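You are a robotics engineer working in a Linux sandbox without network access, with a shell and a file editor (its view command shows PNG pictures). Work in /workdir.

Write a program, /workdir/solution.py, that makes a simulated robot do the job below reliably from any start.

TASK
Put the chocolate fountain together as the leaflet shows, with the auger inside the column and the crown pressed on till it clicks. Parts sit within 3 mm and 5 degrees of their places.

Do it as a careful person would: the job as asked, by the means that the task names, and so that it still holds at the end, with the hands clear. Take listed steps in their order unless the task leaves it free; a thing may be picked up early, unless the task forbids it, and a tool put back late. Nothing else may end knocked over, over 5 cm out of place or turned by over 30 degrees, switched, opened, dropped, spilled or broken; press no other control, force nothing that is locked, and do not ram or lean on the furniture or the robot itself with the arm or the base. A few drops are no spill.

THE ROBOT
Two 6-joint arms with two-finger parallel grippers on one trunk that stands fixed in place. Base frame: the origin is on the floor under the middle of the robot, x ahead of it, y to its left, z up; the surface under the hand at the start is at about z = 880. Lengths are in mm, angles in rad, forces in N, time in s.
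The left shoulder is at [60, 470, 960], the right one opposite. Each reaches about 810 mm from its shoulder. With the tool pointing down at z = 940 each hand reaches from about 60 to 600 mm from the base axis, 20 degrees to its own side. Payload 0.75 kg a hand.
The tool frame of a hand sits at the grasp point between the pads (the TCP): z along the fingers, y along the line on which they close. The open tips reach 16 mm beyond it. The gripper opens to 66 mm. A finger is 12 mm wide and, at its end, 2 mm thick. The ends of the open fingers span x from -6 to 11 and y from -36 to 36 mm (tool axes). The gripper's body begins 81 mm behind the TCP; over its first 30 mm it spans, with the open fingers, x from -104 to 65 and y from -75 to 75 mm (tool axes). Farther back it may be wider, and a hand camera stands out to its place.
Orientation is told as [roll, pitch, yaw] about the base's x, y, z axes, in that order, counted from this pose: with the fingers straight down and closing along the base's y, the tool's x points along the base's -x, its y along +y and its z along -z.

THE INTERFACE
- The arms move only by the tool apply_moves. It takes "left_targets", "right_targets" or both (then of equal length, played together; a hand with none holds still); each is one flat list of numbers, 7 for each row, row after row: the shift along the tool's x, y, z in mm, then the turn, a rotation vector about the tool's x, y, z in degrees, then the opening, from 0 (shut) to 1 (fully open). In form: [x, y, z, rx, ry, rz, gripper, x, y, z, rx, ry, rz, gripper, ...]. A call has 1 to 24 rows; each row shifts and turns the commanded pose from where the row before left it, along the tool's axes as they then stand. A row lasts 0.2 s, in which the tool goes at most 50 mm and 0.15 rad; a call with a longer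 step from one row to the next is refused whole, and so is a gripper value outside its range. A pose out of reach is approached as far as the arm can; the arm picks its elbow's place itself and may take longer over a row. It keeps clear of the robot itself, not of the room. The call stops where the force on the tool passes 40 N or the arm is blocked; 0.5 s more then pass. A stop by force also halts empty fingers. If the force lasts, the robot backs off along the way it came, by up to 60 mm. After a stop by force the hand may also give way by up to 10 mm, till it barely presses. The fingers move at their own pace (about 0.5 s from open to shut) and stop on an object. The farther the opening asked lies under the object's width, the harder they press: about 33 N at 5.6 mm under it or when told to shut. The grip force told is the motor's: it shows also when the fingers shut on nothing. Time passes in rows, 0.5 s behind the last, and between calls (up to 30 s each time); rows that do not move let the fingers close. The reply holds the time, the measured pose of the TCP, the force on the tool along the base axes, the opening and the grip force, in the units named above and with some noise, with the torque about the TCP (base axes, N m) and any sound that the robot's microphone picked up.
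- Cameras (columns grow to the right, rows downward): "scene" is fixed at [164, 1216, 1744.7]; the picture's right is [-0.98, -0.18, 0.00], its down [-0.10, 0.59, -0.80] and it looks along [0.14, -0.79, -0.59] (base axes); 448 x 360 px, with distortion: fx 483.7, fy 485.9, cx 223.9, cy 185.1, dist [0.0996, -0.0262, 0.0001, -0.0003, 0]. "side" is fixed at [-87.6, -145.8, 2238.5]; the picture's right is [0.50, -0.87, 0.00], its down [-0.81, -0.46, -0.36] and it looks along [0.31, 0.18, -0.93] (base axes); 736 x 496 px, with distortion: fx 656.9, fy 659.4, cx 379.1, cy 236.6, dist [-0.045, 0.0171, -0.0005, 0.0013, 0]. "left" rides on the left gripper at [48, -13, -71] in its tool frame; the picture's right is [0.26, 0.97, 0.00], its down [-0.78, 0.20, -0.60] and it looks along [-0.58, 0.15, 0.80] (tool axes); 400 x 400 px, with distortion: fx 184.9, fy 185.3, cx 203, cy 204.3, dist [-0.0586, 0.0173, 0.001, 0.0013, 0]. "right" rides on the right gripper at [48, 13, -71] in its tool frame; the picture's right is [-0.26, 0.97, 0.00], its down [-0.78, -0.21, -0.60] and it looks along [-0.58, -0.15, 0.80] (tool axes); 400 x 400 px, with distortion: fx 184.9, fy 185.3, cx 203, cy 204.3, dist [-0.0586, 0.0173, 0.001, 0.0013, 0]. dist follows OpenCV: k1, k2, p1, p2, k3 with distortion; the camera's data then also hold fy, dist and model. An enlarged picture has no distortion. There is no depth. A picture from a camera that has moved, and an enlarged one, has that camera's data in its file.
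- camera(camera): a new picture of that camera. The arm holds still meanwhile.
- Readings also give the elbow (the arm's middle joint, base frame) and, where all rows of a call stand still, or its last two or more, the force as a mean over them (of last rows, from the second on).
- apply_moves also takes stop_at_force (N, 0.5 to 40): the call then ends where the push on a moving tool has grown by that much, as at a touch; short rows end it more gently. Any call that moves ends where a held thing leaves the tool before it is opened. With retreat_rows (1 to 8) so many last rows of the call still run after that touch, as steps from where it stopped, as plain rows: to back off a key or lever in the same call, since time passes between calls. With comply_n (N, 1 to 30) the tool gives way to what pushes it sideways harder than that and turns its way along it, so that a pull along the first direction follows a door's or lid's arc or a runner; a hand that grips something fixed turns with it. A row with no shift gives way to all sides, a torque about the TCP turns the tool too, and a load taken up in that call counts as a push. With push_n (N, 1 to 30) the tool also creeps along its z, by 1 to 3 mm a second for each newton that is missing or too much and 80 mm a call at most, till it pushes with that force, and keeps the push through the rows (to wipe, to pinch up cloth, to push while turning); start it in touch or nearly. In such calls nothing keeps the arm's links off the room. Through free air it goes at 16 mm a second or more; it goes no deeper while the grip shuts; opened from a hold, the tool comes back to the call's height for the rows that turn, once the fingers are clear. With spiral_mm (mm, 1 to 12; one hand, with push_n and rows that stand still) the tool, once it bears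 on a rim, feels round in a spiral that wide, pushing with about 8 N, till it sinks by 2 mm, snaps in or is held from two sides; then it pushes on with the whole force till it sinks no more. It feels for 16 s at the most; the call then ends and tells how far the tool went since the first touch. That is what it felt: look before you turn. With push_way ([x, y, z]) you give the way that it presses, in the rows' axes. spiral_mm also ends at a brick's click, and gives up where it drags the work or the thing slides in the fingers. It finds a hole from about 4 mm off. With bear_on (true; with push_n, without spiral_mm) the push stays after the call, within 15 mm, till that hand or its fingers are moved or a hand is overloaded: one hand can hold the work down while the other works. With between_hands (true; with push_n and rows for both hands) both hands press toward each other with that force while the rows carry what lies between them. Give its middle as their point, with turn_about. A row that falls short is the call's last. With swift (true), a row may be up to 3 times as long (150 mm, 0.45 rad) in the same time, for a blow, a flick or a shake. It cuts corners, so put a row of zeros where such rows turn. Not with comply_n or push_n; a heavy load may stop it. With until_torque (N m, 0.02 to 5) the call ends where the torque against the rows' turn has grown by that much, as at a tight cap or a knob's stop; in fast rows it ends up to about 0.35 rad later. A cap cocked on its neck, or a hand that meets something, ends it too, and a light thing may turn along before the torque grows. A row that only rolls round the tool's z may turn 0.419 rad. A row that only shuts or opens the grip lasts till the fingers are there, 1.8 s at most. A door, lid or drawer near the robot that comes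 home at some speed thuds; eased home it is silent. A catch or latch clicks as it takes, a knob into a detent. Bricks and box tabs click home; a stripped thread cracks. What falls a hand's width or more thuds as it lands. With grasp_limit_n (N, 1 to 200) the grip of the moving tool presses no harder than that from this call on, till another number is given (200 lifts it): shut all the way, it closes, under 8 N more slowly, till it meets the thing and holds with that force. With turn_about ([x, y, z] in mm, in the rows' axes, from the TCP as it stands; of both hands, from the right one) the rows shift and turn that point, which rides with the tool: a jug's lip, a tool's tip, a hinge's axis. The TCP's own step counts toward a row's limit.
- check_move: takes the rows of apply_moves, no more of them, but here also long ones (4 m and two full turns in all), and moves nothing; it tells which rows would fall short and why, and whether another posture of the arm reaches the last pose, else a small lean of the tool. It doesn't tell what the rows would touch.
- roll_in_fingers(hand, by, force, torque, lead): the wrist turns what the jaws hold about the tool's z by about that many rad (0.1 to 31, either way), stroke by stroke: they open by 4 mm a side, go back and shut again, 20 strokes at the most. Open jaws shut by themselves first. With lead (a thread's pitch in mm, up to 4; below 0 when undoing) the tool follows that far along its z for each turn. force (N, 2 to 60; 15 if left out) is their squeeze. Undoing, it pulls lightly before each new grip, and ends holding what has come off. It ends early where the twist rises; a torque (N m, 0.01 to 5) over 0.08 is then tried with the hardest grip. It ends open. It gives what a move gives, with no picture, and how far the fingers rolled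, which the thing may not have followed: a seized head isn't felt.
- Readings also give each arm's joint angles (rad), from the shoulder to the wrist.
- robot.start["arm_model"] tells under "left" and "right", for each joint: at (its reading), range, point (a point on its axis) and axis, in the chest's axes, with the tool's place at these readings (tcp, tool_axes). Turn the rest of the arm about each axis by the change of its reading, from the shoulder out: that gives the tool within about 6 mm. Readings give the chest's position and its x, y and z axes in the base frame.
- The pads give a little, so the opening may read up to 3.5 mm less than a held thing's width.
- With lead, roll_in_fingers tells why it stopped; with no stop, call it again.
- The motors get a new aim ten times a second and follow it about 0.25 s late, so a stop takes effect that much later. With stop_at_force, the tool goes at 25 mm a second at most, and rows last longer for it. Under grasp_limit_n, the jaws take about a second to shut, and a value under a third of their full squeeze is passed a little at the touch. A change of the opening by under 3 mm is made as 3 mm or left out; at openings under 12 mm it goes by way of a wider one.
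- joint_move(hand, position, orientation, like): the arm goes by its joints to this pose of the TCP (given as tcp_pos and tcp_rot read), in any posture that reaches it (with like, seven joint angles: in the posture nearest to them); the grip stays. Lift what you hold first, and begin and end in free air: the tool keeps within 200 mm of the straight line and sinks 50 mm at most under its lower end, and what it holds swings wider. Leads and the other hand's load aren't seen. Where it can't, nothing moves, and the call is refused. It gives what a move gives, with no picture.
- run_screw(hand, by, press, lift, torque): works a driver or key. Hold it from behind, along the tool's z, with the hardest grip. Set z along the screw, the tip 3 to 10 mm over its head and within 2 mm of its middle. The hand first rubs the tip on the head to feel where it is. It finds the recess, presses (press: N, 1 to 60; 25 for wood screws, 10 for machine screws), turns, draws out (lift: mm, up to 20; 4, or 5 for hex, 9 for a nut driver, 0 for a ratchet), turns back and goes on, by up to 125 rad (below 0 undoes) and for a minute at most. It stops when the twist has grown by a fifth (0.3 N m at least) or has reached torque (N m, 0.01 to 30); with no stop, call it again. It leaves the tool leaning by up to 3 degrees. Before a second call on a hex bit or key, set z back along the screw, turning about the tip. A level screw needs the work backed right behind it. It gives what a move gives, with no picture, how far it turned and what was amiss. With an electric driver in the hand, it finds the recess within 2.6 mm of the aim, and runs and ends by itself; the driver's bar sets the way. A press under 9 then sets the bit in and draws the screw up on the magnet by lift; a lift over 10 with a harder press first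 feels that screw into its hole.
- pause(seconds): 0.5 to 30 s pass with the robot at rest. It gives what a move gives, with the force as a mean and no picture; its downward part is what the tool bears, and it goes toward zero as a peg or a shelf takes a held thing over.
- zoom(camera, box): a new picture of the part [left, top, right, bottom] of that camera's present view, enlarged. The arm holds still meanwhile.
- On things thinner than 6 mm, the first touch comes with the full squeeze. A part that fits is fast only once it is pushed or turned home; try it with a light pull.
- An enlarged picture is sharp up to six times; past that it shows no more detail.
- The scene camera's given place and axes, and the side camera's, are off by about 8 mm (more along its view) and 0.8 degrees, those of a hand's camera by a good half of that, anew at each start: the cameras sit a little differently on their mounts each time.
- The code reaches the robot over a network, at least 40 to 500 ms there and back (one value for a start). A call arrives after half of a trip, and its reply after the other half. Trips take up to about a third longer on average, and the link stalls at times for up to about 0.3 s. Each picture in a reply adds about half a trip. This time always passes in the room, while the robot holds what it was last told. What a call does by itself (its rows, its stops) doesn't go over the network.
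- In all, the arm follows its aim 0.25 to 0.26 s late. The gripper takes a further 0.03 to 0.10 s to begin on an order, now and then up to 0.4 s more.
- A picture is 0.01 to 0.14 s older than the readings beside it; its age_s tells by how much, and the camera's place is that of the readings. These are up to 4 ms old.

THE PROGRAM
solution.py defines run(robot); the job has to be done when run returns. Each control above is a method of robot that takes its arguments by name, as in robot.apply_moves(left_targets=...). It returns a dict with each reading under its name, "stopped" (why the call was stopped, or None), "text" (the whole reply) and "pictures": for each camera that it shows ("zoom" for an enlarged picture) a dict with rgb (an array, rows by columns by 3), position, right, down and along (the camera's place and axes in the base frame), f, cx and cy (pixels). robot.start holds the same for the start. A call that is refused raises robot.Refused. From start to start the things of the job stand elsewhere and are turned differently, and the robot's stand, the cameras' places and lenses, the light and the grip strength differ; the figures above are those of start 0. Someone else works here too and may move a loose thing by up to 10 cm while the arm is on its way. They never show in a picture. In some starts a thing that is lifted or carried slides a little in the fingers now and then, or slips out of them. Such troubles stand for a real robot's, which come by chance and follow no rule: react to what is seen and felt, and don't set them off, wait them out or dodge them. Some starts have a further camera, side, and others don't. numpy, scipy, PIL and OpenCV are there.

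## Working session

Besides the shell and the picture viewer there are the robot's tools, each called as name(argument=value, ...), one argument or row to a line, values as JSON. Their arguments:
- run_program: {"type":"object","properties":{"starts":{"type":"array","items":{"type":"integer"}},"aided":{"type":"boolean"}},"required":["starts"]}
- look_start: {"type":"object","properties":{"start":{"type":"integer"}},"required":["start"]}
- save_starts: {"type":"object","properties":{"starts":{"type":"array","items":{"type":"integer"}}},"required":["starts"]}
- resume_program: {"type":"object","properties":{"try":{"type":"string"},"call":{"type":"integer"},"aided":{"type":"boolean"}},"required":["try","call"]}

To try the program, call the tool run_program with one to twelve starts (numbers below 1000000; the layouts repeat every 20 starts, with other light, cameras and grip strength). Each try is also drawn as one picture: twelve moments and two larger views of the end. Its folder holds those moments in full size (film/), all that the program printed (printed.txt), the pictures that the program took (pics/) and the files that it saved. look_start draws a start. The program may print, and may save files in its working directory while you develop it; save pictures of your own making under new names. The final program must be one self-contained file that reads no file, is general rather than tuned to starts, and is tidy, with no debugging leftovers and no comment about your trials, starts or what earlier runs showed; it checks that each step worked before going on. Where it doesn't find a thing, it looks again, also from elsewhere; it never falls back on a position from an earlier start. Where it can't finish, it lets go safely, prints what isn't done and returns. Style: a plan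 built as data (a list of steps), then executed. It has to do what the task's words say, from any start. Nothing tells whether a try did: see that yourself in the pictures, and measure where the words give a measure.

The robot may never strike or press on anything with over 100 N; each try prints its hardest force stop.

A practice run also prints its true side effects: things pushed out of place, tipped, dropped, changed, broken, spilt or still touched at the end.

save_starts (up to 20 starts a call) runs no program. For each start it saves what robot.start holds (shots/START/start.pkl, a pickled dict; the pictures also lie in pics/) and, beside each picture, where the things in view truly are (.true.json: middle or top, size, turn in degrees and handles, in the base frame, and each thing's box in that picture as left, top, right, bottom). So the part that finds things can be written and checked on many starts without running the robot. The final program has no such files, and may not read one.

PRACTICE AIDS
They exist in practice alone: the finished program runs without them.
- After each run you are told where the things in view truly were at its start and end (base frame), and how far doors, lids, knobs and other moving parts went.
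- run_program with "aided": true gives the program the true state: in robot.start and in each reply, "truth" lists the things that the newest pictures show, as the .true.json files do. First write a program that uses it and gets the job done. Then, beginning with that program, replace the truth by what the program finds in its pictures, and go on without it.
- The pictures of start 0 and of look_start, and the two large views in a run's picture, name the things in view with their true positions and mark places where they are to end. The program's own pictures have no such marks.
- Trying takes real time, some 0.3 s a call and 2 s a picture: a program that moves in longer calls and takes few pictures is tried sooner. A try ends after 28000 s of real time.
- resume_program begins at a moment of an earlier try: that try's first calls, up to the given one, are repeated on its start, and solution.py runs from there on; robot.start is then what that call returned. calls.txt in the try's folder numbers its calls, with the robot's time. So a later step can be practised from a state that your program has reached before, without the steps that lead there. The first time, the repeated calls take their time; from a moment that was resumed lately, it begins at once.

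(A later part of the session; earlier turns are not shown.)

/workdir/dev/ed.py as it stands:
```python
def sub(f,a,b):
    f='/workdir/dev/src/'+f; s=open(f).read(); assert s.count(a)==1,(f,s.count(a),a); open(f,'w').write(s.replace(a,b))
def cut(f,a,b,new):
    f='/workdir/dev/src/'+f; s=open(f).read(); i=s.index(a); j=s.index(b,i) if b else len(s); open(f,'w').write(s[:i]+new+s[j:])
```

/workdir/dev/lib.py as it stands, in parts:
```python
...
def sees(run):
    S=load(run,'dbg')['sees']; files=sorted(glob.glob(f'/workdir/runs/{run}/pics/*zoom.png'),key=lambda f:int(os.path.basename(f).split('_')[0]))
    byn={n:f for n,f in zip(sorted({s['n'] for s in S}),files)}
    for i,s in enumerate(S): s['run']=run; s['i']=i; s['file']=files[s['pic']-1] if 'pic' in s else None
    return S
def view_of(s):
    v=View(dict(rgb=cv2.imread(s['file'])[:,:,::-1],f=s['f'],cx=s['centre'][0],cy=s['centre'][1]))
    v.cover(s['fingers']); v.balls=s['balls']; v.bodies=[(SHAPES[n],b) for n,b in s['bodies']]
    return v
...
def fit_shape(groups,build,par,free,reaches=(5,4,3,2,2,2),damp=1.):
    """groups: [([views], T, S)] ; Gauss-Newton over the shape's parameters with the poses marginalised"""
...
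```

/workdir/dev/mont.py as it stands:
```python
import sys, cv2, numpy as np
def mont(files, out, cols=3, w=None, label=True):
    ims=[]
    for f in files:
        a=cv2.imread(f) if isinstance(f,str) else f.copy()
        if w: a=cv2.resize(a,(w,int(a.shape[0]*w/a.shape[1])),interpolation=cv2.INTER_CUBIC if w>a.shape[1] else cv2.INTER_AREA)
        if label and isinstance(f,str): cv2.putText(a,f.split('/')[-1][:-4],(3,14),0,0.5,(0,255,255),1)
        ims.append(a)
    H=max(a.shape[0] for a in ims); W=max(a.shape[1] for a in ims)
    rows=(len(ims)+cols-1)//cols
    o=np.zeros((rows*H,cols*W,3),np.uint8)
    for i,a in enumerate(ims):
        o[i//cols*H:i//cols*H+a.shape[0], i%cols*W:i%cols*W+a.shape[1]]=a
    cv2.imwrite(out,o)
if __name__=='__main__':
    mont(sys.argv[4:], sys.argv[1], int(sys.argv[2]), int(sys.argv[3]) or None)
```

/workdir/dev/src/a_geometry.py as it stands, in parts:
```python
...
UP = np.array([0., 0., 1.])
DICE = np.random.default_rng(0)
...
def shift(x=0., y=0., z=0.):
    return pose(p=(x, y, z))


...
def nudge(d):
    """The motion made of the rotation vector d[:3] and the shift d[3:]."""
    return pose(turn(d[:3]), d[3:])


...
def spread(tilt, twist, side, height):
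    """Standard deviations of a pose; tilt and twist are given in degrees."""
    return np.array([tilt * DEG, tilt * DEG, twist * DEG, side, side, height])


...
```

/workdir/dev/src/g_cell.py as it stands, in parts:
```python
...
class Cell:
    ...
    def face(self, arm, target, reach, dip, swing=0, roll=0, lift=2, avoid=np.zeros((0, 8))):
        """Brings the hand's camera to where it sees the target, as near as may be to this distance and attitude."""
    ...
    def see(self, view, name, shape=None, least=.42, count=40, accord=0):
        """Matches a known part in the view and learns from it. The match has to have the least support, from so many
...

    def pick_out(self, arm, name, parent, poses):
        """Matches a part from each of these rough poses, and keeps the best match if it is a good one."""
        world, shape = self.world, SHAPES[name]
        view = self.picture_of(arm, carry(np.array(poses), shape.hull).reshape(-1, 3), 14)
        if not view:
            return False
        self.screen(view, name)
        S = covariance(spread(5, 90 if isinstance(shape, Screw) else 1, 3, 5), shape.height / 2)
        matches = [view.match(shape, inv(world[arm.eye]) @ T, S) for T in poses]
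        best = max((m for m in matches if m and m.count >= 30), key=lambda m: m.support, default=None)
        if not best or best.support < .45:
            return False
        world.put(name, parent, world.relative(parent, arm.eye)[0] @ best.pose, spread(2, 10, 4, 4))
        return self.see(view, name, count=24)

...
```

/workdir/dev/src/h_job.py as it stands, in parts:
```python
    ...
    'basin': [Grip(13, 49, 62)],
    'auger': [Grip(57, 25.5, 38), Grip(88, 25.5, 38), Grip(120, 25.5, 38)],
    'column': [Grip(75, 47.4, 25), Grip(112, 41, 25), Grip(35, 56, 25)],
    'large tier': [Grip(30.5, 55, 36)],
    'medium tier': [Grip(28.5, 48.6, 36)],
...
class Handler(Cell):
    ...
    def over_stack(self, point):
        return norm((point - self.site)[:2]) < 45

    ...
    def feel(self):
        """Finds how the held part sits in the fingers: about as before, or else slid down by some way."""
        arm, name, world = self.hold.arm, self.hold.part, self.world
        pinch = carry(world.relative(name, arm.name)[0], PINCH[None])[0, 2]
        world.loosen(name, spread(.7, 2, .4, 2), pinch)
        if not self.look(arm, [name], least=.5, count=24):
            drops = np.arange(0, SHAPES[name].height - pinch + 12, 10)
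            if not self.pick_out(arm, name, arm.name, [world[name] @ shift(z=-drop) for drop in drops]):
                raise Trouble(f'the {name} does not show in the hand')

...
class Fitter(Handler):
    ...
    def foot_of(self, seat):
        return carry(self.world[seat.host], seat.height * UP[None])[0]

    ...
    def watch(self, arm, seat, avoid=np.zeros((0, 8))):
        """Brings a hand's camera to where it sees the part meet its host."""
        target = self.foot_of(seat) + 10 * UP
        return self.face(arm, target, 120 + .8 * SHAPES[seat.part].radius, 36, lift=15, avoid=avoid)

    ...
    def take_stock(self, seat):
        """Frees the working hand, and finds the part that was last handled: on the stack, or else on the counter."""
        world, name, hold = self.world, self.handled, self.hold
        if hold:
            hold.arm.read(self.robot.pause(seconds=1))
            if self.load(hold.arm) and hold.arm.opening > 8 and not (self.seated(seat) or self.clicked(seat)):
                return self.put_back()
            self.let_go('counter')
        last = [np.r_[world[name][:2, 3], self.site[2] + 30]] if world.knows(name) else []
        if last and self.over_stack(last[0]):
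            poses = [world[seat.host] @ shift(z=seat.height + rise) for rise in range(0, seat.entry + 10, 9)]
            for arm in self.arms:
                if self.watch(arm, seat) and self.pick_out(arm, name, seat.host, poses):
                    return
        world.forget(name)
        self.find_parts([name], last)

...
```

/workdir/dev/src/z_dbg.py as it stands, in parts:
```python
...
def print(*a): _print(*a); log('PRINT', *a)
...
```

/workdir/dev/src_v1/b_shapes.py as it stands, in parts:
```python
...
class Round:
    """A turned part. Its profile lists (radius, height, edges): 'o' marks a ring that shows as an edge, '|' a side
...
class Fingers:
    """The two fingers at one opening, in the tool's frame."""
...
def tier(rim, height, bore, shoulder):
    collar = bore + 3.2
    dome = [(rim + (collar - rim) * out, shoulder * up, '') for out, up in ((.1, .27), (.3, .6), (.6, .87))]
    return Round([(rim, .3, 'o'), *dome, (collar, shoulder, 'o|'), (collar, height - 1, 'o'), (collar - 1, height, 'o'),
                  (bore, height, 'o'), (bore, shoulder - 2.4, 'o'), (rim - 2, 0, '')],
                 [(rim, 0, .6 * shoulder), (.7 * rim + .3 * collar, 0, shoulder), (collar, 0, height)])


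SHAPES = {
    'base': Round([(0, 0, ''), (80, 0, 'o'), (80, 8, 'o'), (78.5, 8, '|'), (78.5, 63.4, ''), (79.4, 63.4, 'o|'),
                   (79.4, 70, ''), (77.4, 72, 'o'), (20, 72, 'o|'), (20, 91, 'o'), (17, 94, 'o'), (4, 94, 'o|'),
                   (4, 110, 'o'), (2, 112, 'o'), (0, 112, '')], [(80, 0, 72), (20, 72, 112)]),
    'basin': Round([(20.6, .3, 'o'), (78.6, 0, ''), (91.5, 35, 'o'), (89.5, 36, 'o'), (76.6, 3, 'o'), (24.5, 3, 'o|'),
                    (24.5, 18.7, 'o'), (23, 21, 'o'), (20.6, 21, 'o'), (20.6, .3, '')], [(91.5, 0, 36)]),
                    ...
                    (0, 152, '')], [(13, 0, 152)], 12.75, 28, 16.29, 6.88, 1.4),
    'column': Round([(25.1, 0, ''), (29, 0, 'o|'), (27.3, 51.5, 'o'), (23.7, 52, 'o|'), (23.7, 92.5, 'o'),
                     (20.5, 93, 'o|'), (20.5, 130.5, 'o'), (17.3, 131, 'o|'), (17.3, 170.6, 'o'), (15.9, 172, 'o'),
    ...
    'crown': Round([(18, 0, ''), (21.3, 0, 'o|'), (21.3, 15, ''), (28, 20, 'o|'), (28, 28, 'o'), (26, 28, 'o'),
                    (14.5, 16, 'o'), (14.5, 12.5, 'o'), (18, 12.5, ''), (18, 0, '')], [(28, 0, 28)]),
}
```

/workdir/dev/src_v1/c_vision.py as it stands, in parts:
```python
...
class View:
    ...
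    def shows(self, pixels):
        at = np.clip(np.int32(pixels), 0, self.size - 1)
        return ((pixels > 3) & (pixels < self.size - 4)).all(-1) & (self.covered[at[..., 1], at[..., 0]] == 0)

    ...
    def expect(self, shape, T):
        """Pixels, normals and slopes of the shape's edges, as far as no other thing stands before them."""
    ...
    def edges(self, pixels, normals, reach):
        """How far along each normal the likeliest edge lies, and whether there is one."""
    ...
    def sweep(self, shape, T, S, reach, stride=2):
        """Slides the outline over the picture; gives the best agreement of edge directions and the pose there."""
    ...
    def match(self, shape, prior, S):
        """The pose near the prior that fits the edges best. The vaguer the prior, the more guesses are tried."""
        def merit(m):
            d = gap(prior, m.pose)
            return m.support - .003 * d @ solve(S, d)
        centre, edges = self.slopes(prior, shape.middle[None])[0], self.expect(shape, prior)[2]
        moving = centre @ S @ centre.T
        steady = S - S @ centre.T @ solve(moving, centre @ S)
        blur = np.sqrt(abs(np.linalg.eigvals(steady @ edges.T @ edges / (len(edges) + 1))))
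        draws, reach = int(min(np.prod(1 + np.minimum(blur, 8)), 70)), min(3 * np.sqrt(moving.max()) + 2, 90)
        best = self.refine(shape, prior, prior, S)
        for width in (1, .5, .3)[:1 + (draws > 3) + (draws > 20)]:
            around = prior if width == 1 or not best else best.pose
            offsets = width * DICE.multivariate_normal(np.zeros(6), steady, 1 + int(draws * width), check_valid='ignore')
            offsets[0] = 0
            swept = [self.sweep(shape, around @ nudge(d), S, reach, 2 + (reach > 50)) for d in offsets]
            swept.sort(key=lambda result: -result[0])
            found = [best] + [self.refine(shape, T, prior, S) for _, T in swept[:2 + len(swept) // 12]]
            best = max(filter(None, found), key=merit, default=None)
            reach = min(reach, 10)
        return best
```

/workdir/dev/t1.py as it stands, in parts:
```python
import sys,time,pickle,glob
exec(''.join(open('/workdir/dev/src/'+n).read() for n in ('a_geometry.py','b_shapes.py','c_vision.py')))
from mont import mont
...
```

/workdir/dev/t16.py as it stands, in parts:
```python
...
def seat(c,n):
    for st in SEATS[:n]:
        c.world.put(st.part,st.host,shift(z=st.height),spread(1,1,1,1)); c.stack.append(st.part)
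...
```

View /workdir/dev/m.png

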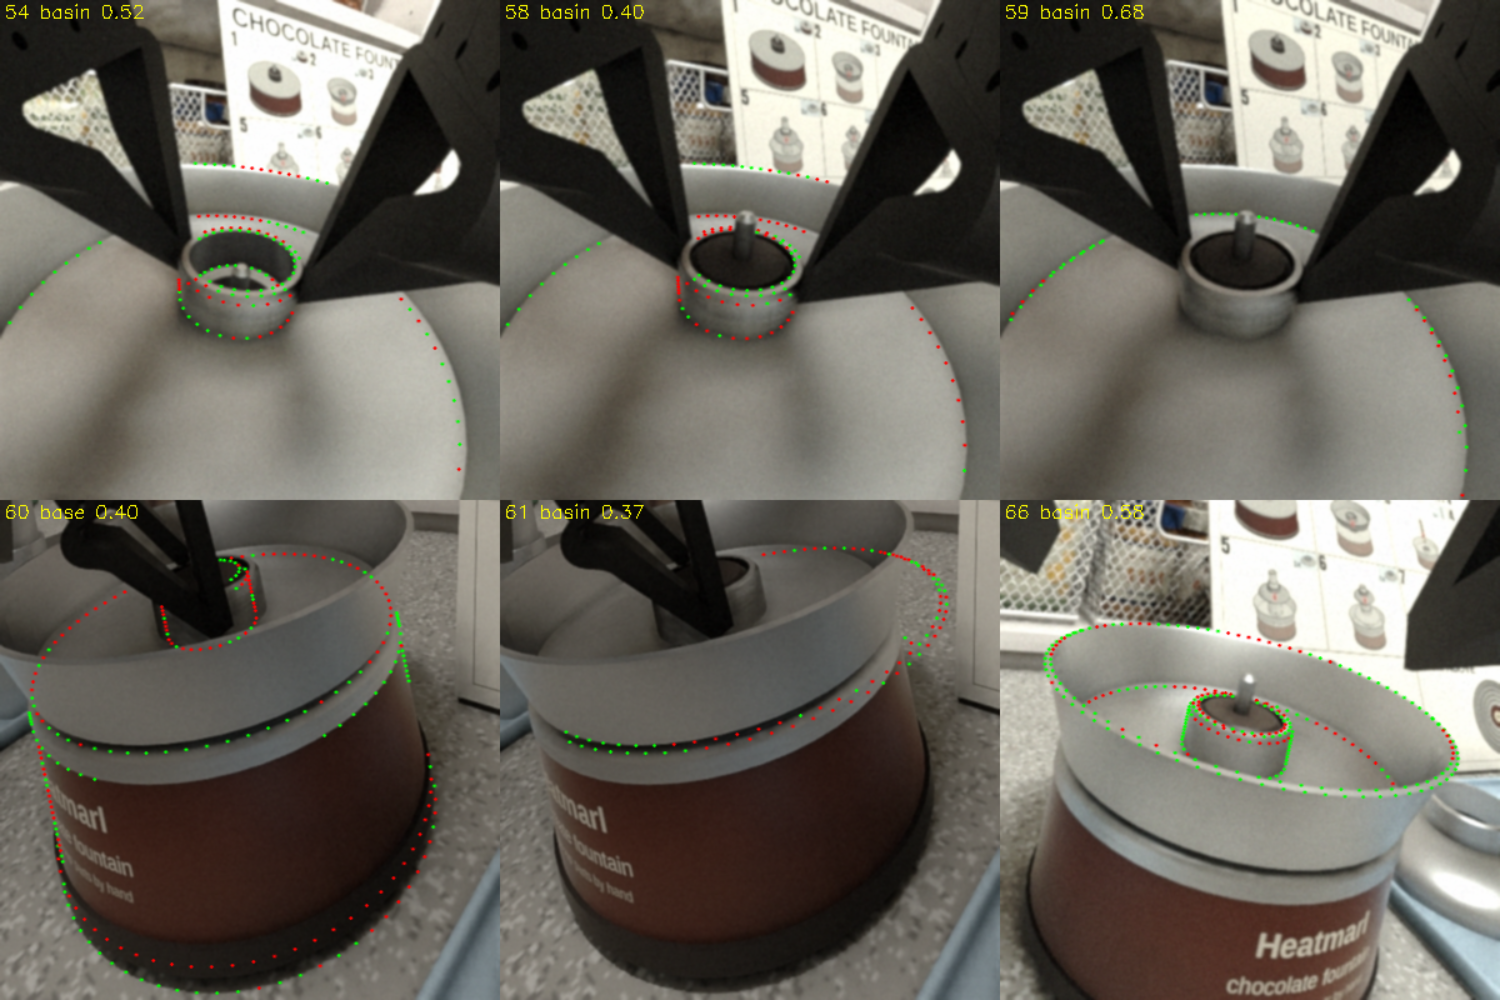

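```bash
cd /workdir/dev; cat > t23.py <<'E'
from lib import *
import collections
name=sys.argv[1]; sh=SHAPES[name]
runs=[os.path.basename(d) for d in sorted(glob.glob('../runs/018_*'))]
st=collections.defaultdict(list); sup=collections.defaultdict(list)
for run in runs:
    for s in sees(run):
        if s['name']!=name or not s['pose'] is not None: continue
        if not s['ok']: continue
        held=s['parent']==s['arm']; sup[held].append(s['support'])
        v=view_of(s)
        for k,c in enumerate(sh.curves):
            one=copy.copy(sh); one.curves=[c]; one.sides=[]
            px,n,sl=v.expect(one,s['pose']); m=v.shows(px)
            if m.sum()<3: continue
            o,f=v.edges(px[m],n[m],2); st[k,held].append((m.sum(),(f*np.exp(-(o/.8)**2)).sum(),f.sum()))
for h in sup: print('held',h,len(sup[h]),np.percentile(sup[h],[0,5,25,50,75]))
for k,c in enumerate(sh.curves):
    print(k,'r %.1f z %.1f'%(norm(c[0][0,:2]),c[0][0,2]),*['| n/view %.0f sup %.2f found %.2f'%(a[0]/len(sup[h]),a[1]/a[0],a[2]/a[0]) for h in (False,True) if st[k,h] for a in [np.sum(st[k,h],0)]])
E
OMP_NUM_THREADS=1 python t23.py basin; OMP_NUM_THREADS=1 python t23.py column; cat g_rest.py | head -30
```

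```text
held False 385 [0.44 0.51 0.59 0.63 0.66]
held True 65 [0.5  0.52 0.56 0.6  0.65]
0 r 20.6 z 0.3 | n/view 1 sup 0.53 found 0.93 | n/view 8 sup 0.75 found 1.00
1 r 91.5 z 35.0 | n/view 39 sup 0.63 found 0.94 | n/view 0 sup 0.68 found 1.00
2 r 89.5 z 36.0 | n/view 61 sup 0.74 found 0.98 | n/view 16 sup 0.70 found 0.99
3 r 76.6 z 3.0 | n/view 32 sup 0.33 found 0.94 | n/view 35 sup 0.53 found 0.91
4 r 24.5 z 3.0 | n/view 8 sup 0.77 found 0.94 | n/view 13 sup 0.56 found 0.91
5 r 24.5 z 18.7 | n/view 14 sup 0.37 found 0.84 | n/view 8 sup 0.25 found 0.77
6 r 23.0 z 21.0 | n/view 21 sup 0.48 found 0.94 | n/view 21 sup 0.49 found 0.88
7 r 20.6 z 21.0 | n/view 20 sup 0.78 found 1.00 | n/view 24 sup 0.79 found 0.98
held False 663 [0.45 0.57 0.64 0.68 0.72]
held True 122 [0.55 0.6  0.64 0.66 0.68]
0 r 29.0 z 0.0 | n/view 7 sup 0.54 found 0.92 | n/view 0 sup 0.65 found 0.93
1 r 27.3 z 51.5 | n/view 8 sup 0.66 found 0.98 | n/view 18 sup 0.62 found 0.98
2 r 23.7 z 52.0 | n/view 5 sup 0.51 found 0.90 | n/view 13 sup 0.40 found 0.85
3 r 23.7 z 92.5 | n/view 8 sup 0.53 found 0.97 | n/view 15 sup 0.52 found 0.98
4 r 20.5 z 93.0 | n/view 4 sup 0.61 found 0.98 | n/view 5 sup 0.52 found 0.98
5 r 20.5 z 130.5 | n/view 10 sup 0.55 found 0.95 | n/view 12 sup 0.57 found 0.93
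6 r 17.3 z 131.0 | n/view 5 sup 0.69 found 0.97
7 r 17.3 z 170.6 | n/view 10 sup 0.67 found 0.98 | n/view 12 sup 0.74 found 0.98
8 r 15.9 z 172.0 | n/view 9 sup 0.55 found 0.96 | n/view 2 sup 0.58 found 1.00
9 r 14.5 z 172.0 | n/view 4 sup 0.56 found 0.98
from geo import *
R='005_start0'
ims=[]
def do(name,groups,x0,par,fixed,build,rings,sides,show):
    print('==',name)
    V=[[load(R,n) for n in g] for g in groups]
    xs=[search(v[0],list(x0)+[0,0],build(par),rings,sides,span=16) for v in V]
    xs,_=fit([v[:1] for v in V],xs,par,[],build,rings,sides,ws=(5,4,3))
    xs,par=fit(V,xs,par,[k for k in par if k not in fixed],build,rings,sides,ws=(8,5,4,3,3,2,2),free_from=2)
    for a,b in show: ims.append(draw(V[a][b],xs[a],build(par),rings,sides))
which=sys.argv[1:]
if 'basin' in which:
  do('basin',[('basintop','basintop_0','basintop_1'),('basin','basin_0')],[345,473,885],
   dict(ri=21,ro=24.5,zc=18,rc=23,zh=20,zf=3,rw=76,R=91.5,Ri=89,H=36,Ho=36,z0=0.3),['R','Ho'],
   lambda p:np.array([(p['ri'],p['z0']),(p['rw']+2,0),(p['R'],p['Ho']-1),(p['Ri'],p['H']),(p['rw'],p['zf']),(p['ro'],p['zf']),(p['ro'],p['zc']),(p['rc'],p['zh']),(p['ri'],p['zh']),(p['ri'],p['z0'])]),
   [0,2,3,4,5,6,7,8],[5],[(0,1),(0,2),(1,1),(1,0)])
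if 'column' in which:
  do('column',[('column','column_0','column_1','column_2','column_3')],[564,185,880],
   dict(r1=29,z1=50,r2=25,z2=90,r3=21,z3=130,r4=17.5,H=172,ri=15,c=1.3,d=0.6),['r1','H','ri','d'],
   lambda p:np.array([(p['ri'],0),(p['r1'],0),(p['r1'],p['z1']-p['d']),(p['r2'],p['z1']),(p['r2'],p['z2']-p['d']),(p['r3'],p['z2']),(p['r3'],p['z3']-p['d']),(p['r4'],p['z3']),(p['r4'],p['H']-p['c']),(p['r4']-p['c'],p['H']),(p['ri'],p['H']),(p['ri'],0)]),
   [1,2,3,4,5,6,7,8,9],[1,3,5,7],[(0,1),(0,2),(0,3),(0,4)])
for n,c,Rr,H,ri in (('large',[402,-51],66,36,25.5),('medium',[304,-160],53,34,21.5),('small',[426,-199],41,32,18)):
  if n in which:
   do(n,[(n,n+'_0',n+'_1'),(n+'top',n+'top_0',n+'top_1')],c+[885],
   dict(R=Rr,H=H,ri=ri,ro=ri+3.5,rc=ri+2.5,zc=H-1,zd=H-15,zi=H-14),['R','H'],
   lambda p:np.array([(p['R']-1,0),(p['R'],0),(p['R']*.7+p['ro']*.3,p['zd']*.62),(p['ro'],p['zd']),(p['ro'],p['zc']),(p['rc'],p['H']),(p['ri'],p['H']),(p['ri'],p['zi']),(p['R']*.7+p['ro']*.3-1,p['zd']*.62-1),(p['R']-1,0)]),
   [1,3,4,5,6,7],[3],[(0,1),(0,2),(1,1),(1,2)])
if 'crown' in which:
  do('crown',[('crown','crown_0'),('crowntop','crowntop_0')],[285,-30,885],
   dict(R=28,H=28,Ri=26,ri=14.5,zi=17,zi2=14,ro=21,zo=15,zr=21,rs=18),['R','H','rs','zo'],
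```

```bash
cd /workdir/dev; cat > t24.py <<'E'
from lib import *
runs=[os.path.basename(d) for d in sorted(glob.glob('../runs/018_*'))]
G=[]
for run in runs:
    L=[s for s in sees(run) if s['name']=='basin' and s['ok'] and s['support']>.5]
    for s in L[::2]:
        G.append(([view_of(s)],s['post'],np.diag(spread(.5,1,1.5,1.5)**2)))
print(len(G))
def build(p):
    return Round([(p['ri'], .3, 'o'), (p['rb'], 0, ''), (p['R'], p['Ho'], 'o'), (p['Ri'], 36, 'o'), (p['rw'], p['zw'], 'o'), (p['ro'], p['zf'], 'o|'),
                    (p['ro'], p['zc'], 'o'), (p['rc'], p['zh'], 'o'), (p['ri'], p['zh'], 'o'), (p['ri'], .3, '')], [(91.5, 0, 36)])
par=dict(ri=20.6,rb=78.6,R=91.5,Ho=35,Ri=89.5,rw=76.6,zw=3,ro=24.5,zf=3,zc=18.7,rc=23,zh=21)
par,Ts=fit_shape(G,build,par,['ri','R','Ho','rw','zw','ro','zf','zc','rc','zh'],reaches=(3,3,2,2,2))
E
OMP_NUM_THREADS=1 python t24.py
```

```text
223
support 0.745 ri=20.44(0.02) R=91.96(0.02) Ho=35.31(0.02) rw=75.99(0.03) zw=5.36(0.03) ro=24.50(0.02) zf=3.34(0.05) zc=19.08(0.05) rc=22.90(0.02) zh=21.30(0.02)
```

```bash
cd /workdir/dev; cat > t25.py <<'E'
from lib import *
runs=[os.path.basename(d) for d in sorted(glob.glob('../runs/018_*'))]
def groups(name,n=220):
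    L=[s for run in runs for s in sees(run) if s['name']==name and s['ok'] and s['support']>.5 and s['count' if 'count' in s else 'support']]
    L=L[::max(1,len(L)//n)]
    return [([view_of(s)],s['post'],np.diag(spread(.4,1,1.,1.)**2)) for s in L]
def go(name,build,par,free):
    G=groups(name); print(name,len(G)); fit_shape(G,build,par,free[:1],reaches=(2,2),damp=1e9); fit_shape(G,build,par,free,reaches=(3,2,2,2))
w=sys.argv[1]
if w=='a':
  go('column',lambda p:Round([(25.1,0,''),(p['r0'],p['z0'],'o|'),(p['r1'],p['z1'],'o'),(p['r2'],p['y1'],'o|'),(p['r2'],p['z2'],'o'),(p['r3'],p['y2'],'o|'),(p['r3'],p['z3'],'o'),(p['r4'],p['y3'],'o|'),(p['r4'],p['z4'],'o'),(p['rc'],172,'o'),(p['ri'],172,'o'),(14.5,50,''),(25.1,0,'')],[(29,0,52)]),
   dict(r0=29,z0=0,r1=27.3,z1=51.5,r2=23.7,y1=52,z2=92.5,r3=20.5,y2=93,z3=130.5,r4=17.3,y3=131,z4=170.6,rc=15.9,ri=14.5),['r1','z0','z1','r2','y1','z2','r3','y2','z3','r4','y3','z4','rc','ri'])
  go('crown',lambda p:Round([(18,0,''),(p['r0'],p['z0'],'o|'),(p['r0'],p['z1'],''),(28,p['z2'],'o|'),(28,28,'o'),(p['r3'],28,'o'),(p['r4'],p['z4'],'o'),(p['r4'],p['z5'],'o'),(18,12.5,''),(18,0,'')],[(28,0,28)]),
   dict(r0=21.3,z0=0,z1=15,z2=20,r3=26,r4=14.5,z4=16,z5=12.5),['r0','z0','z2','r3','r4','z4','z5'])
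  go('base',lambda p:Round([(0,0,''),(80,0,'o'),(80,p['z1'],'o'),(p['r1'],p['z1'],'|'),(p['r1'],p['z2'],''),(p['r2'],p['z2'],'o|'),(p['r2'],70,''),(p['r3'],p['z3'],'o'),(p['r4'],72,'o|'),(p['r4'],p['z4'],'o'),(p['r5'],p['z5'],'o'),(4,p['z5'],'o|'),(4,110,'o'),(2,112,'o'),(0,112,'')],[(80,0,72)]),
   dict(z1=8,r1=78.5,z2=63.4,r2=79.4,r3=77.4,z3=72,r4=20,z4=91,r5=17,z5=94),['z1','r1','z2','r2','r3','z3','r4','z4','r5','z5'])
else:
  for n,a in (('large tier',(66,36,24.3,21)),('medium tier',(53,34,21.1,19)),('small tier',(41,32,17.9,17))):
    def build(p,a=a):
        rim,height=a[:2]; bore,shoulder=p['bore'],p['sh']; collar=p['collar']
        dome=[(rim+(collar-rim)*out,shoulder*up,'') for out,up in ((.1,.27),(.3,.6),(.6,.87))]
        return Round([(rim,p['z0'],'o'),*dome,(collar,shoulder,'o|'),(collar,height-p['c'],'o'),(collar-p['c2'],height,'o'),(bore,height,'o'),(bore,p['zi'],'o'),(rim-2,0,'')],[(rim,0,10)])
    go(n,build,dict(bore=a[2],sh=a[3],collar=a[2]+3.2,z0=.3,c=1,c2=1,zi=a[3]-2.4),['bore','sh','collar','z0','c','c2','zi'])
E
export OMP_NUM_THREADS=1; python t25.py a > s0.txt & python t25.py b > s1.txt; wait; cat s0.txt s1.txt | sed 's/([0-9.]*)//g'
```

```text
column 262
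support 0.642 r1=27.30
support 0.704 r1=27.14 z0=-0.18 z1=51.68 r2=23.72 y1=51.83 z2=93.15 r3=20.54 y2=93.26 z3=131.13 r4=17.36 y3=131.29 z4=170.56 rc=15.66 ri=14.14
crown 200
support 0.753 r0=21.30
support 0.787 r0=21.22 z0=0.00 z2=19.98 r3=25.94 r4=14.48 z4=15.93 z5=11.93
base 307
support 0.669 z1=8.00
support 0.697 z1=5.15 r1=78.60 z2=63.47 r2=79.51 r3=77.65 z3=71.73 r4=19.98 z4=90.68 r5=17.09 z5=93.97
large tier 347
support 0.727 bore=24.30
support 0.745 bore=24.26 sh=20.96 collar=27.53 z0=0.09 c=1.09 c2=1.05 zi=18.55
medium tier 320
support 0.732 bore=21.10
support 0.759 bore=21.06 sh=18.96 collar=24.34 z0=0.03 c=1.06 c2=1.03 zi=16.37
small tier 344
support 0.744 bore=17.90
support 0.778 bore=17.91 sh=16.96 collar=21.17 z0=-0.00 c=1.06 c2=1.01 zi=14.57
```

```bash
cd /workdir/dev; python - <<'E'
from ed import *
cut('b_shapes.py',"    'base': Round(","    'auger':","""    'base': Round([(0, 0, ''), (80, 0, 'o'), (80, 5.2, 'o'), (78.6, 5.2, '|'), (78.6, 63.5, ''), (79.5, 63.5, 'o|'),
                   (79.5, 70, ''), (77.6, 71.8, 'o'), (20, 72, 'o|'), (20, 90.7, 'o'), (17, 94, 'o'), (4, 94, 'o|'),
                   (4, 110, 'o'), (2, 112, 'o'), (0, 112, '')], [(80, 0, 72), (20, 72, 112)]),
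    'basin': Round([(20.5, .3, 'o'), (78.6, 0, ''), (92, 35.3, 'o'), (89.5, 36, 'o'), (76, 5.4, 'o'), (24.5, 3.3, 'o|'),
                    (24.5, 19.1, 'o'), (22.9, 21.3, 'o'), (20.5, 21.3, 'o'), (20.5, .3, '')], [(92, 0, 36)]),
""")
cut('b_shapes.py',"    'column': Round(","    'large tier':","""    'column': Round([(25.1, 0, ''), (29, 0, 'o|'), (27.1, 51.7, 'o'), (23.7, 51.9, 'o|'), (23.7, 93.1, 'o'),
                     (20.5, 93.3, 'o|'), (20.5, 131.1, 'o'), (17.4, 131.3, 'o|'), (17.4, 170.6, 'o'), (15.7, 172, 'o'),
                     (14.2, 172, 'o'), (14.2, 50, ''), (25.1, 0, '')], [(29, 0, 52), (24, 52, 131), (17.5, 131, 172)]),
""")
sub('b_shapes.py',"[(rim, .3, 'o'), *dome","[(rim, 0, 'o'), *dome")
sub('b_shapes.py',"(14.5, 12.5, 'o'), (18, 12.5, '')","(14.5, 12, 'o'), (18, 12, '')")
sub('c_vision.py',"""            offsets = width * DICE.multivariate_normal(np.zeros(6), steady, 1 + int(draws * width), check_valid='ignore')
            offsets[0] = 0
            swept = [self.sweep(shape, around @ nudge(d), S, reach, 2 + (reach > 50)) for d in offsets]""",
"""            offsets = DICE.multivariate_normal(np.zeros(6), steady, 1 + int(draws * width), check_valid='ignore')
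            offsets[0] = 0
            swept = [self.sweep(shape, around @ nudge(width * d), S, reach, 2 + (reach > 50)) for d in offsets]""")
sub('g_cell.py','def pick_out(self, arm, name, parent, poses):','def pick_out(self, arm, name, parent, poses, least):')
sub('g_cell.py','best.support < .45','best.support < least')
sub('g_cell.py','return self.see(view, name, count=24)','return self.see(view, name, least=least, count=24)')
sub('h_job.py',"""            drops = np.arange(0, SHAPES[name].height - pinch + 12, 10)
            if not self.pick_out(arm, name, arm.name, [world[name] @ shift(z=-drop) for drop in drops]):""",
"""            top = max(z for radius, z in SHAPES[name].profile if radius < Fingers.radius)
            poses = [world[name] @ shift(z=-drop) for drop in np.arange(0, max(top - pinch, 0) + 6, 10)]
            if not self.pick_out(arm, name, arm.name, poses, .38):""")
sub('h_job.py',"""        if last and self.over_stack(last[0]):
""","""        if name == seat.part and all(map(self.over_stack, last)):
""")
sub('h_job.py',"self.pick_out(arm, name, seat.host, poses):","self.pick_out(arm, name, seat.host, poses, .48):")
sub('h_job.py',"""        target = self.foot_of(seat) + 10 * UP
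        return self.face(arm, target, 120 + .8 * SHAPES[seat.part].radius, 36, lift=15, avoid=avoid)""",
"""        target, swing = self.foot_of(seat) + 10 * UP, DICE.uniform(-8, 8) * min(self.troubles, 3)
        return self.face(arm, target, 120 + .8 * SHAPES[seat.part].radius, 36, swing, lift=15, avoid=avoid)""")
E
./build.sh; awk 'length>120' src/[a-h]*.py; cd ../runs; awk '$1>=240 && $1<=302' 018_start106/log.txt | cut -c1-140 | grep -v "cand\|cmd" | head -60
```

```text
1434 /workdir/solution.py
 240.3 c185   move l 1 to [ 489.    3. 1226.] off [-0.6 -0.2 -1.2] 0.4deg bias [ -4  -4  -2 -14   1 -21] F [7.1, -6.8, 2.4] w 40.0
 240.3 c186   see#91 l column box 342 ok 0.70 n173 d [0.1 0.2] [-0.4  0.2  0.1] chi 0 
 240.3 c187   see#92 r auger box 356 ok 0.62 n372 d [-0.   0.2] [-0.2  0.2 -0.2] chi 1 
 240.3 c187   see#93 r basin box 356 ok 0.56 n263 d [ 0.  -0.1] [-0.3 -0.2  0.3] chi 1 
 240.3 c187   see#94 r column box 356 ok 0.76 n199 d [-0.2 -0.3] [ 0.1  0.1 -0.2] chi 1 
 240.3 c187    insp [ -0.41  -1.1  152.2 ] lean 0.4
 242.8 c188   move l 1 to [ 489.    3. 1194.] off [ 0.9 -0.8 -0.3] 0.2deg bias [ -4  -3  -7 -17   4 -13] F [7.3, -6.6, 3.6] w 40.0
 242.8 c189   see#95 l column box 342 ok 0.70 n173 d [0.1 0.1] [-0.1  0.1  0.1] chi 0 
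 242.8 c190   see#96 r auger box 340 ok 0.63 n267 d [0.2 0.2] [0.  0.  0.2] chi 1 
 242.8 c190   see#97 r basin box 340 ok 0.60 n263 d [-0. -0.] [-0.3 -0.2  0.4] chi 1 
 242.8 c190   see#98 r column box 340 ok 0.69 n214 d [-0.3 -0.1] [ 0.4 -0.5 -0.3] chi 1 
 242.8 c191   see#99 l auger box 400 NO None d [0. 0.] [0. 0. 0.] chi 0 
 242.8 c191   see#100 l basin box 400 NO None d [0. 0.] [0. 0. 0.] chi 0 
 242.8 c191    insp [  1.16  -0.73 120.38] lean 0.1
 246.1 c192   move l 1 to [ 489.    3. 1161.] off [ 1.2 -0.8  1.9] 0.3deg bias [ -4  -2 -11 -19  10  -2] F [6.4, -6.0, 1.7] w 40.0
 247.2 c193   move l 1 to [ 489.    3. 1161.] off [-1.4 -1.2 -0.1] 0.5deg bias [ -4  -2 -12 -19  10  -1] F [4.4, -4.9, 0.2] w 40.0
 247.2 c194   see#101 l column box 342 ok 0.70 n173 d [0.1 0.1] [-0.1  0.1  0.2] chi 0 
 247.2 c195   see#102 r auger box 315 ok 0.66 n163 d [-0.1 -0.1] [-0.2  0.1 -0. ] chi 0 
 247.2 c195   see#103 r basin box 315 ok 0.57 n268 d [ 0.1 -0.1] [-0.3 -0.2  0.5] chi 2 
 247.2 c195   see#104 r column box 315 ok 0.72 n209 d [-0.3 -0.1] [ 0.1 -0.4 -0.1] chi 1 
 247.2 c196   see#105 l auger box 400 NO None d [0. 0.] [0. 0. 0.] chi 0 
 247.2 c196   see#106 l basin box 400 NO None d [0. 0.] [0. 0. 0.] chi 0 
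 247.2 c196    insp [-1.34 -1.39 88.09] lean 0.3
 250.5 c197   move l 1 to [ 488.    3. 1129.] off [-2.  -1.3 -0.1] 0.4deg bias [ -1  -1 -12 -19  10  -1] F [7.1, -7.0, 0.4] w 40.0
 251.6 c198   move l 1 to [ 488.    3. 1129.] off [-1.6 -0.2 -1. ] 0.3deg bias [ -1   0 -10 -19   8  -7] F [3.9, -4.1, -1.6] w 40.0
 251.6 c199   see#107 l column box 342 ok 0.70 n173 d [0.2 0.1] [-0.2  0.3  0.1] chi 0 
 251.6 c200   see#108 r auger box 286 ok 0.56 n47 d [-0.  0.] [0. 0. 0.] chi 0 
 251.6 c200   see#109 r basin box 286 ok 0.57 n262 d [ 0.2 -0.2] [-0.1 -0.3  0.4] chi 2 
 251.6 c200   see#110 r column box 286 ok 0.68 n227 d [-0.2 -0.3] [ 0.6 -0.8 -0.1] chi 2 
 251.6 c201   see#111 l auger box 400 NO None d [0. 0.] [0. 0. 0.] chi 0 
 251.6 c201   see#112 l basin box 400 NO None d [0. 0.] [0. 0. 0.] chi 0 
 251.6 c201    insp [-0.54 -0.13 54.9 ] lean 0.3
 255.4 c202   move l 1 to [ 488.    3. 1096.] off [0.5 0.7 5.7] 0.5deg bias [ -2  -2  -8 -15  11  -1] F [-0.2, -1.5, 1.0] w 40.0
 255.4 c203   see#113 l column box 342 ok 0.70 n171 d [0.1 0.2] [-0.3  0.3  0.2] chi 0 
 255.4 c204   see#114 r auger box 263 NO None d [0. 0.] [0. 0. 0.] chi 0 
 255.4 c204   see#115 r basin box 263 ok 0.61 n237 d [ 0.2 -0.2] [-0.2 -0.4  0.5] chi 2 
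 255.4 c204   see#116 r column box 263 ok 0.64 n247 d [-0.2 -0.1] [ 0.1 -0.7 -0.2] chi 1 
 255.4 c205   see#117 l auger box 400 NO None d [0. 0.] [0. 0. 0.] chi 0 
 255.4 c205   see#118 l basin box 400 NO 0.76 n26 d [-0.1 -0.1] [-0.  -0.1  0.2] chi 0 
 255.4 c205    insp [ 1.3  -0.13 28.25] lean 0.5
 258.2 c206   move l 1 to [ 488.    3. 1097.] off [0.9 0.3 0.6] 0.3deg bias [ -3  -2  -8 -15  12   0] F [-0.1, -0.5, 1.3] w 40.0
 258.2 c207   see#119 l column box 341 ok 0.67 n172 d [0.2 0.1] [-0.3  0.5  0.2] chi 0 
 258.2 c208   see#120 r auger box 259 NO None d [0. 0.] [0. 0. 0.] chi 0 
 258.2 c208   see#121 r basin box 259 ok 0.62 n222 d [ 0.1 -0.1] [-0.3 -0.4  0.4] chi 2 
 258.2 c208   see#122 r column box 259 ok 0.65 n250 d [-0.2 -0.2] [ 0.1 -0.7 -0. ] chi 1 
 258.2 c209   see#123 l auger box 400 NO None d [0. 0.] [0. 0. 0.] chi 0 
 258.2 c209   see#124 l basin box 400 NO 0.71 n29 d [-0.1 -0.1] [-0.  -0.1  0.2] chi 0 
 258.2 c209    insp [ 0.72 -0.06 22.93] lean 0.2
 260.7 c210   move l 1 to [ 488.    3. 1097.] off [-1.2 -0.4 -2.2] 0.5deg bias [ -2  -2  -9 -15  11  -1] F [3.3, -2.3, -0.6] w 40.0
 260.7 c211   see#125 l column box 341 ok 0.70 n172 d [0.1 0.1] [-0.2  0.1  0.2] chi 0 
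 260.7 c212   see#126 r auger box 258 NO None d [0. 0.] [0. 0. 0.] chi 0 
 260.7 c212   see#127 r basin box 258 ok 0.63 n194 d [ 0.1 -0.1] [-0.3 -0.3  0.4] chi 2 
 260.7 c212   see#128 r column box 258 ok 0.65 n252 d [-0.2 -0.2] [ 0.  -0.5  0.2] chi 1 
 260.7 c213   see#129 l auger box 400 NO None d [0. 0.] [0. 0. 0.] chi 0 
 260.7 c213   see#130 l basin box 400 NO 0.76 n35 d [-0.1  0.1] [-0.2 -0.2  0.1] chi 0 
 260.7 c213    insp [-2.14 -0.54 21.24] lean 0.4
 263.2 c214   move l 1 to [ 488.    3. 1097.] off [ 0.2  0.7 -2. ] 0.5deg bias [ -2  -2  -9 -15  10  -1] F [1.3, 0.9, -2.5] w 40.0
 263.2 c215   see#131 l column box 342 ok 0.67 n171 d [0.1 0.1] [-0.2  0.1  0. ] chi 0 
 263.2 c216   see#132 r auger box 258 NO None d [0. 0.] [0. 0. 0.] chi 0 
 263.2 c216   see#133 r basin box 258 ok 0.61 n207 d [ 0.1 -0.1] [-0.4 -0.2  0.4] chi 2 
```

```bash
cd /workdir/runs; for d in 01[0-8]_*; do [ -f $d/log.txt ] && awk -v d=$d '/HOLD/{p=$4" "$5} /TEXT.*left the tool/{print d, $1, "slip", p} /SLID/{print d,$0}' $d/log.txt | cut -c1-90; done | awk '/slip/ || 1' | head -60; ls | wc -l
```

```text
011_start15 109.5 slip basin left
015_start0 289.6 slip large tier
015_start0 498.9 slip small tier
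015_start15  310.1 c215 SLID large tier [ 4.45 -0.29  2.75] 1.2deg
015_start15  321.4 c226 SLID large tier [3.46 0.06 2.19] 2.3deg
016_start25  135.7 c90  SLID basin [ 4.05 -0.33  5.92] 0.6deg
016_start26  151.9 c123 SLID auger [ 2.81 -0.32  1.53] 0.4deg
016_start26  394.7 c333 SLID small tier [3.85 0.08 3.84] 0.7deg
016_start30  215.7 c193 SLID column [11.46 -0.02  5.83] 0.1deg
016_start36 303.5 slip column left
016_start36  308.2 c208 SLID column [ 6.83 -1.92  4.85] 5.4deg
017_start43  523.5 c434 SLID crown [ 0.39  2.45 -0.77] 0.3deg
017_start47  372.5 c354 SLID small tier [ 4.78 -0.21  3.44] 1.1deg
017_start51  150.9 c124 SLID basin [ 1.44 -0.08  2.32] 0.3deg
017_start51  397.8 c361 SLID medium tier [ 1.02 -0.07  1.9 ] 2.1deg
017_start57 97.8 slip basin left
017_start59  169.7 c155 SLID column [39.06 -0.79 14.46] 2.0deg
017_start59  194.2 c173 SLID column [3.86 1.21 1.13] 0.6deg
017_start59 250.1 slip large tier
018_start100  388.9 c302 SLID medium tier [-0.51  2.52 -0.7 ] 0.4deg
018_start102  120.9 c94  SLID basin [2.19 0.1  4.79] 0.7deg
018_start103  392.1 c379 SLID crown [ 0.26 -0.21  2.46] 3.8deg
018_start106  202.6 c162 SLID auger [ 1.58 -0.19 -1.92] 2.6deg
018_start108  136.4 c107 SLID basin [ 5.79  3.59 43.69] 2.1deg
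018_start110  118.2 c79  SLID basin [1.51 0.07 2.35] 0.4deg
52
```

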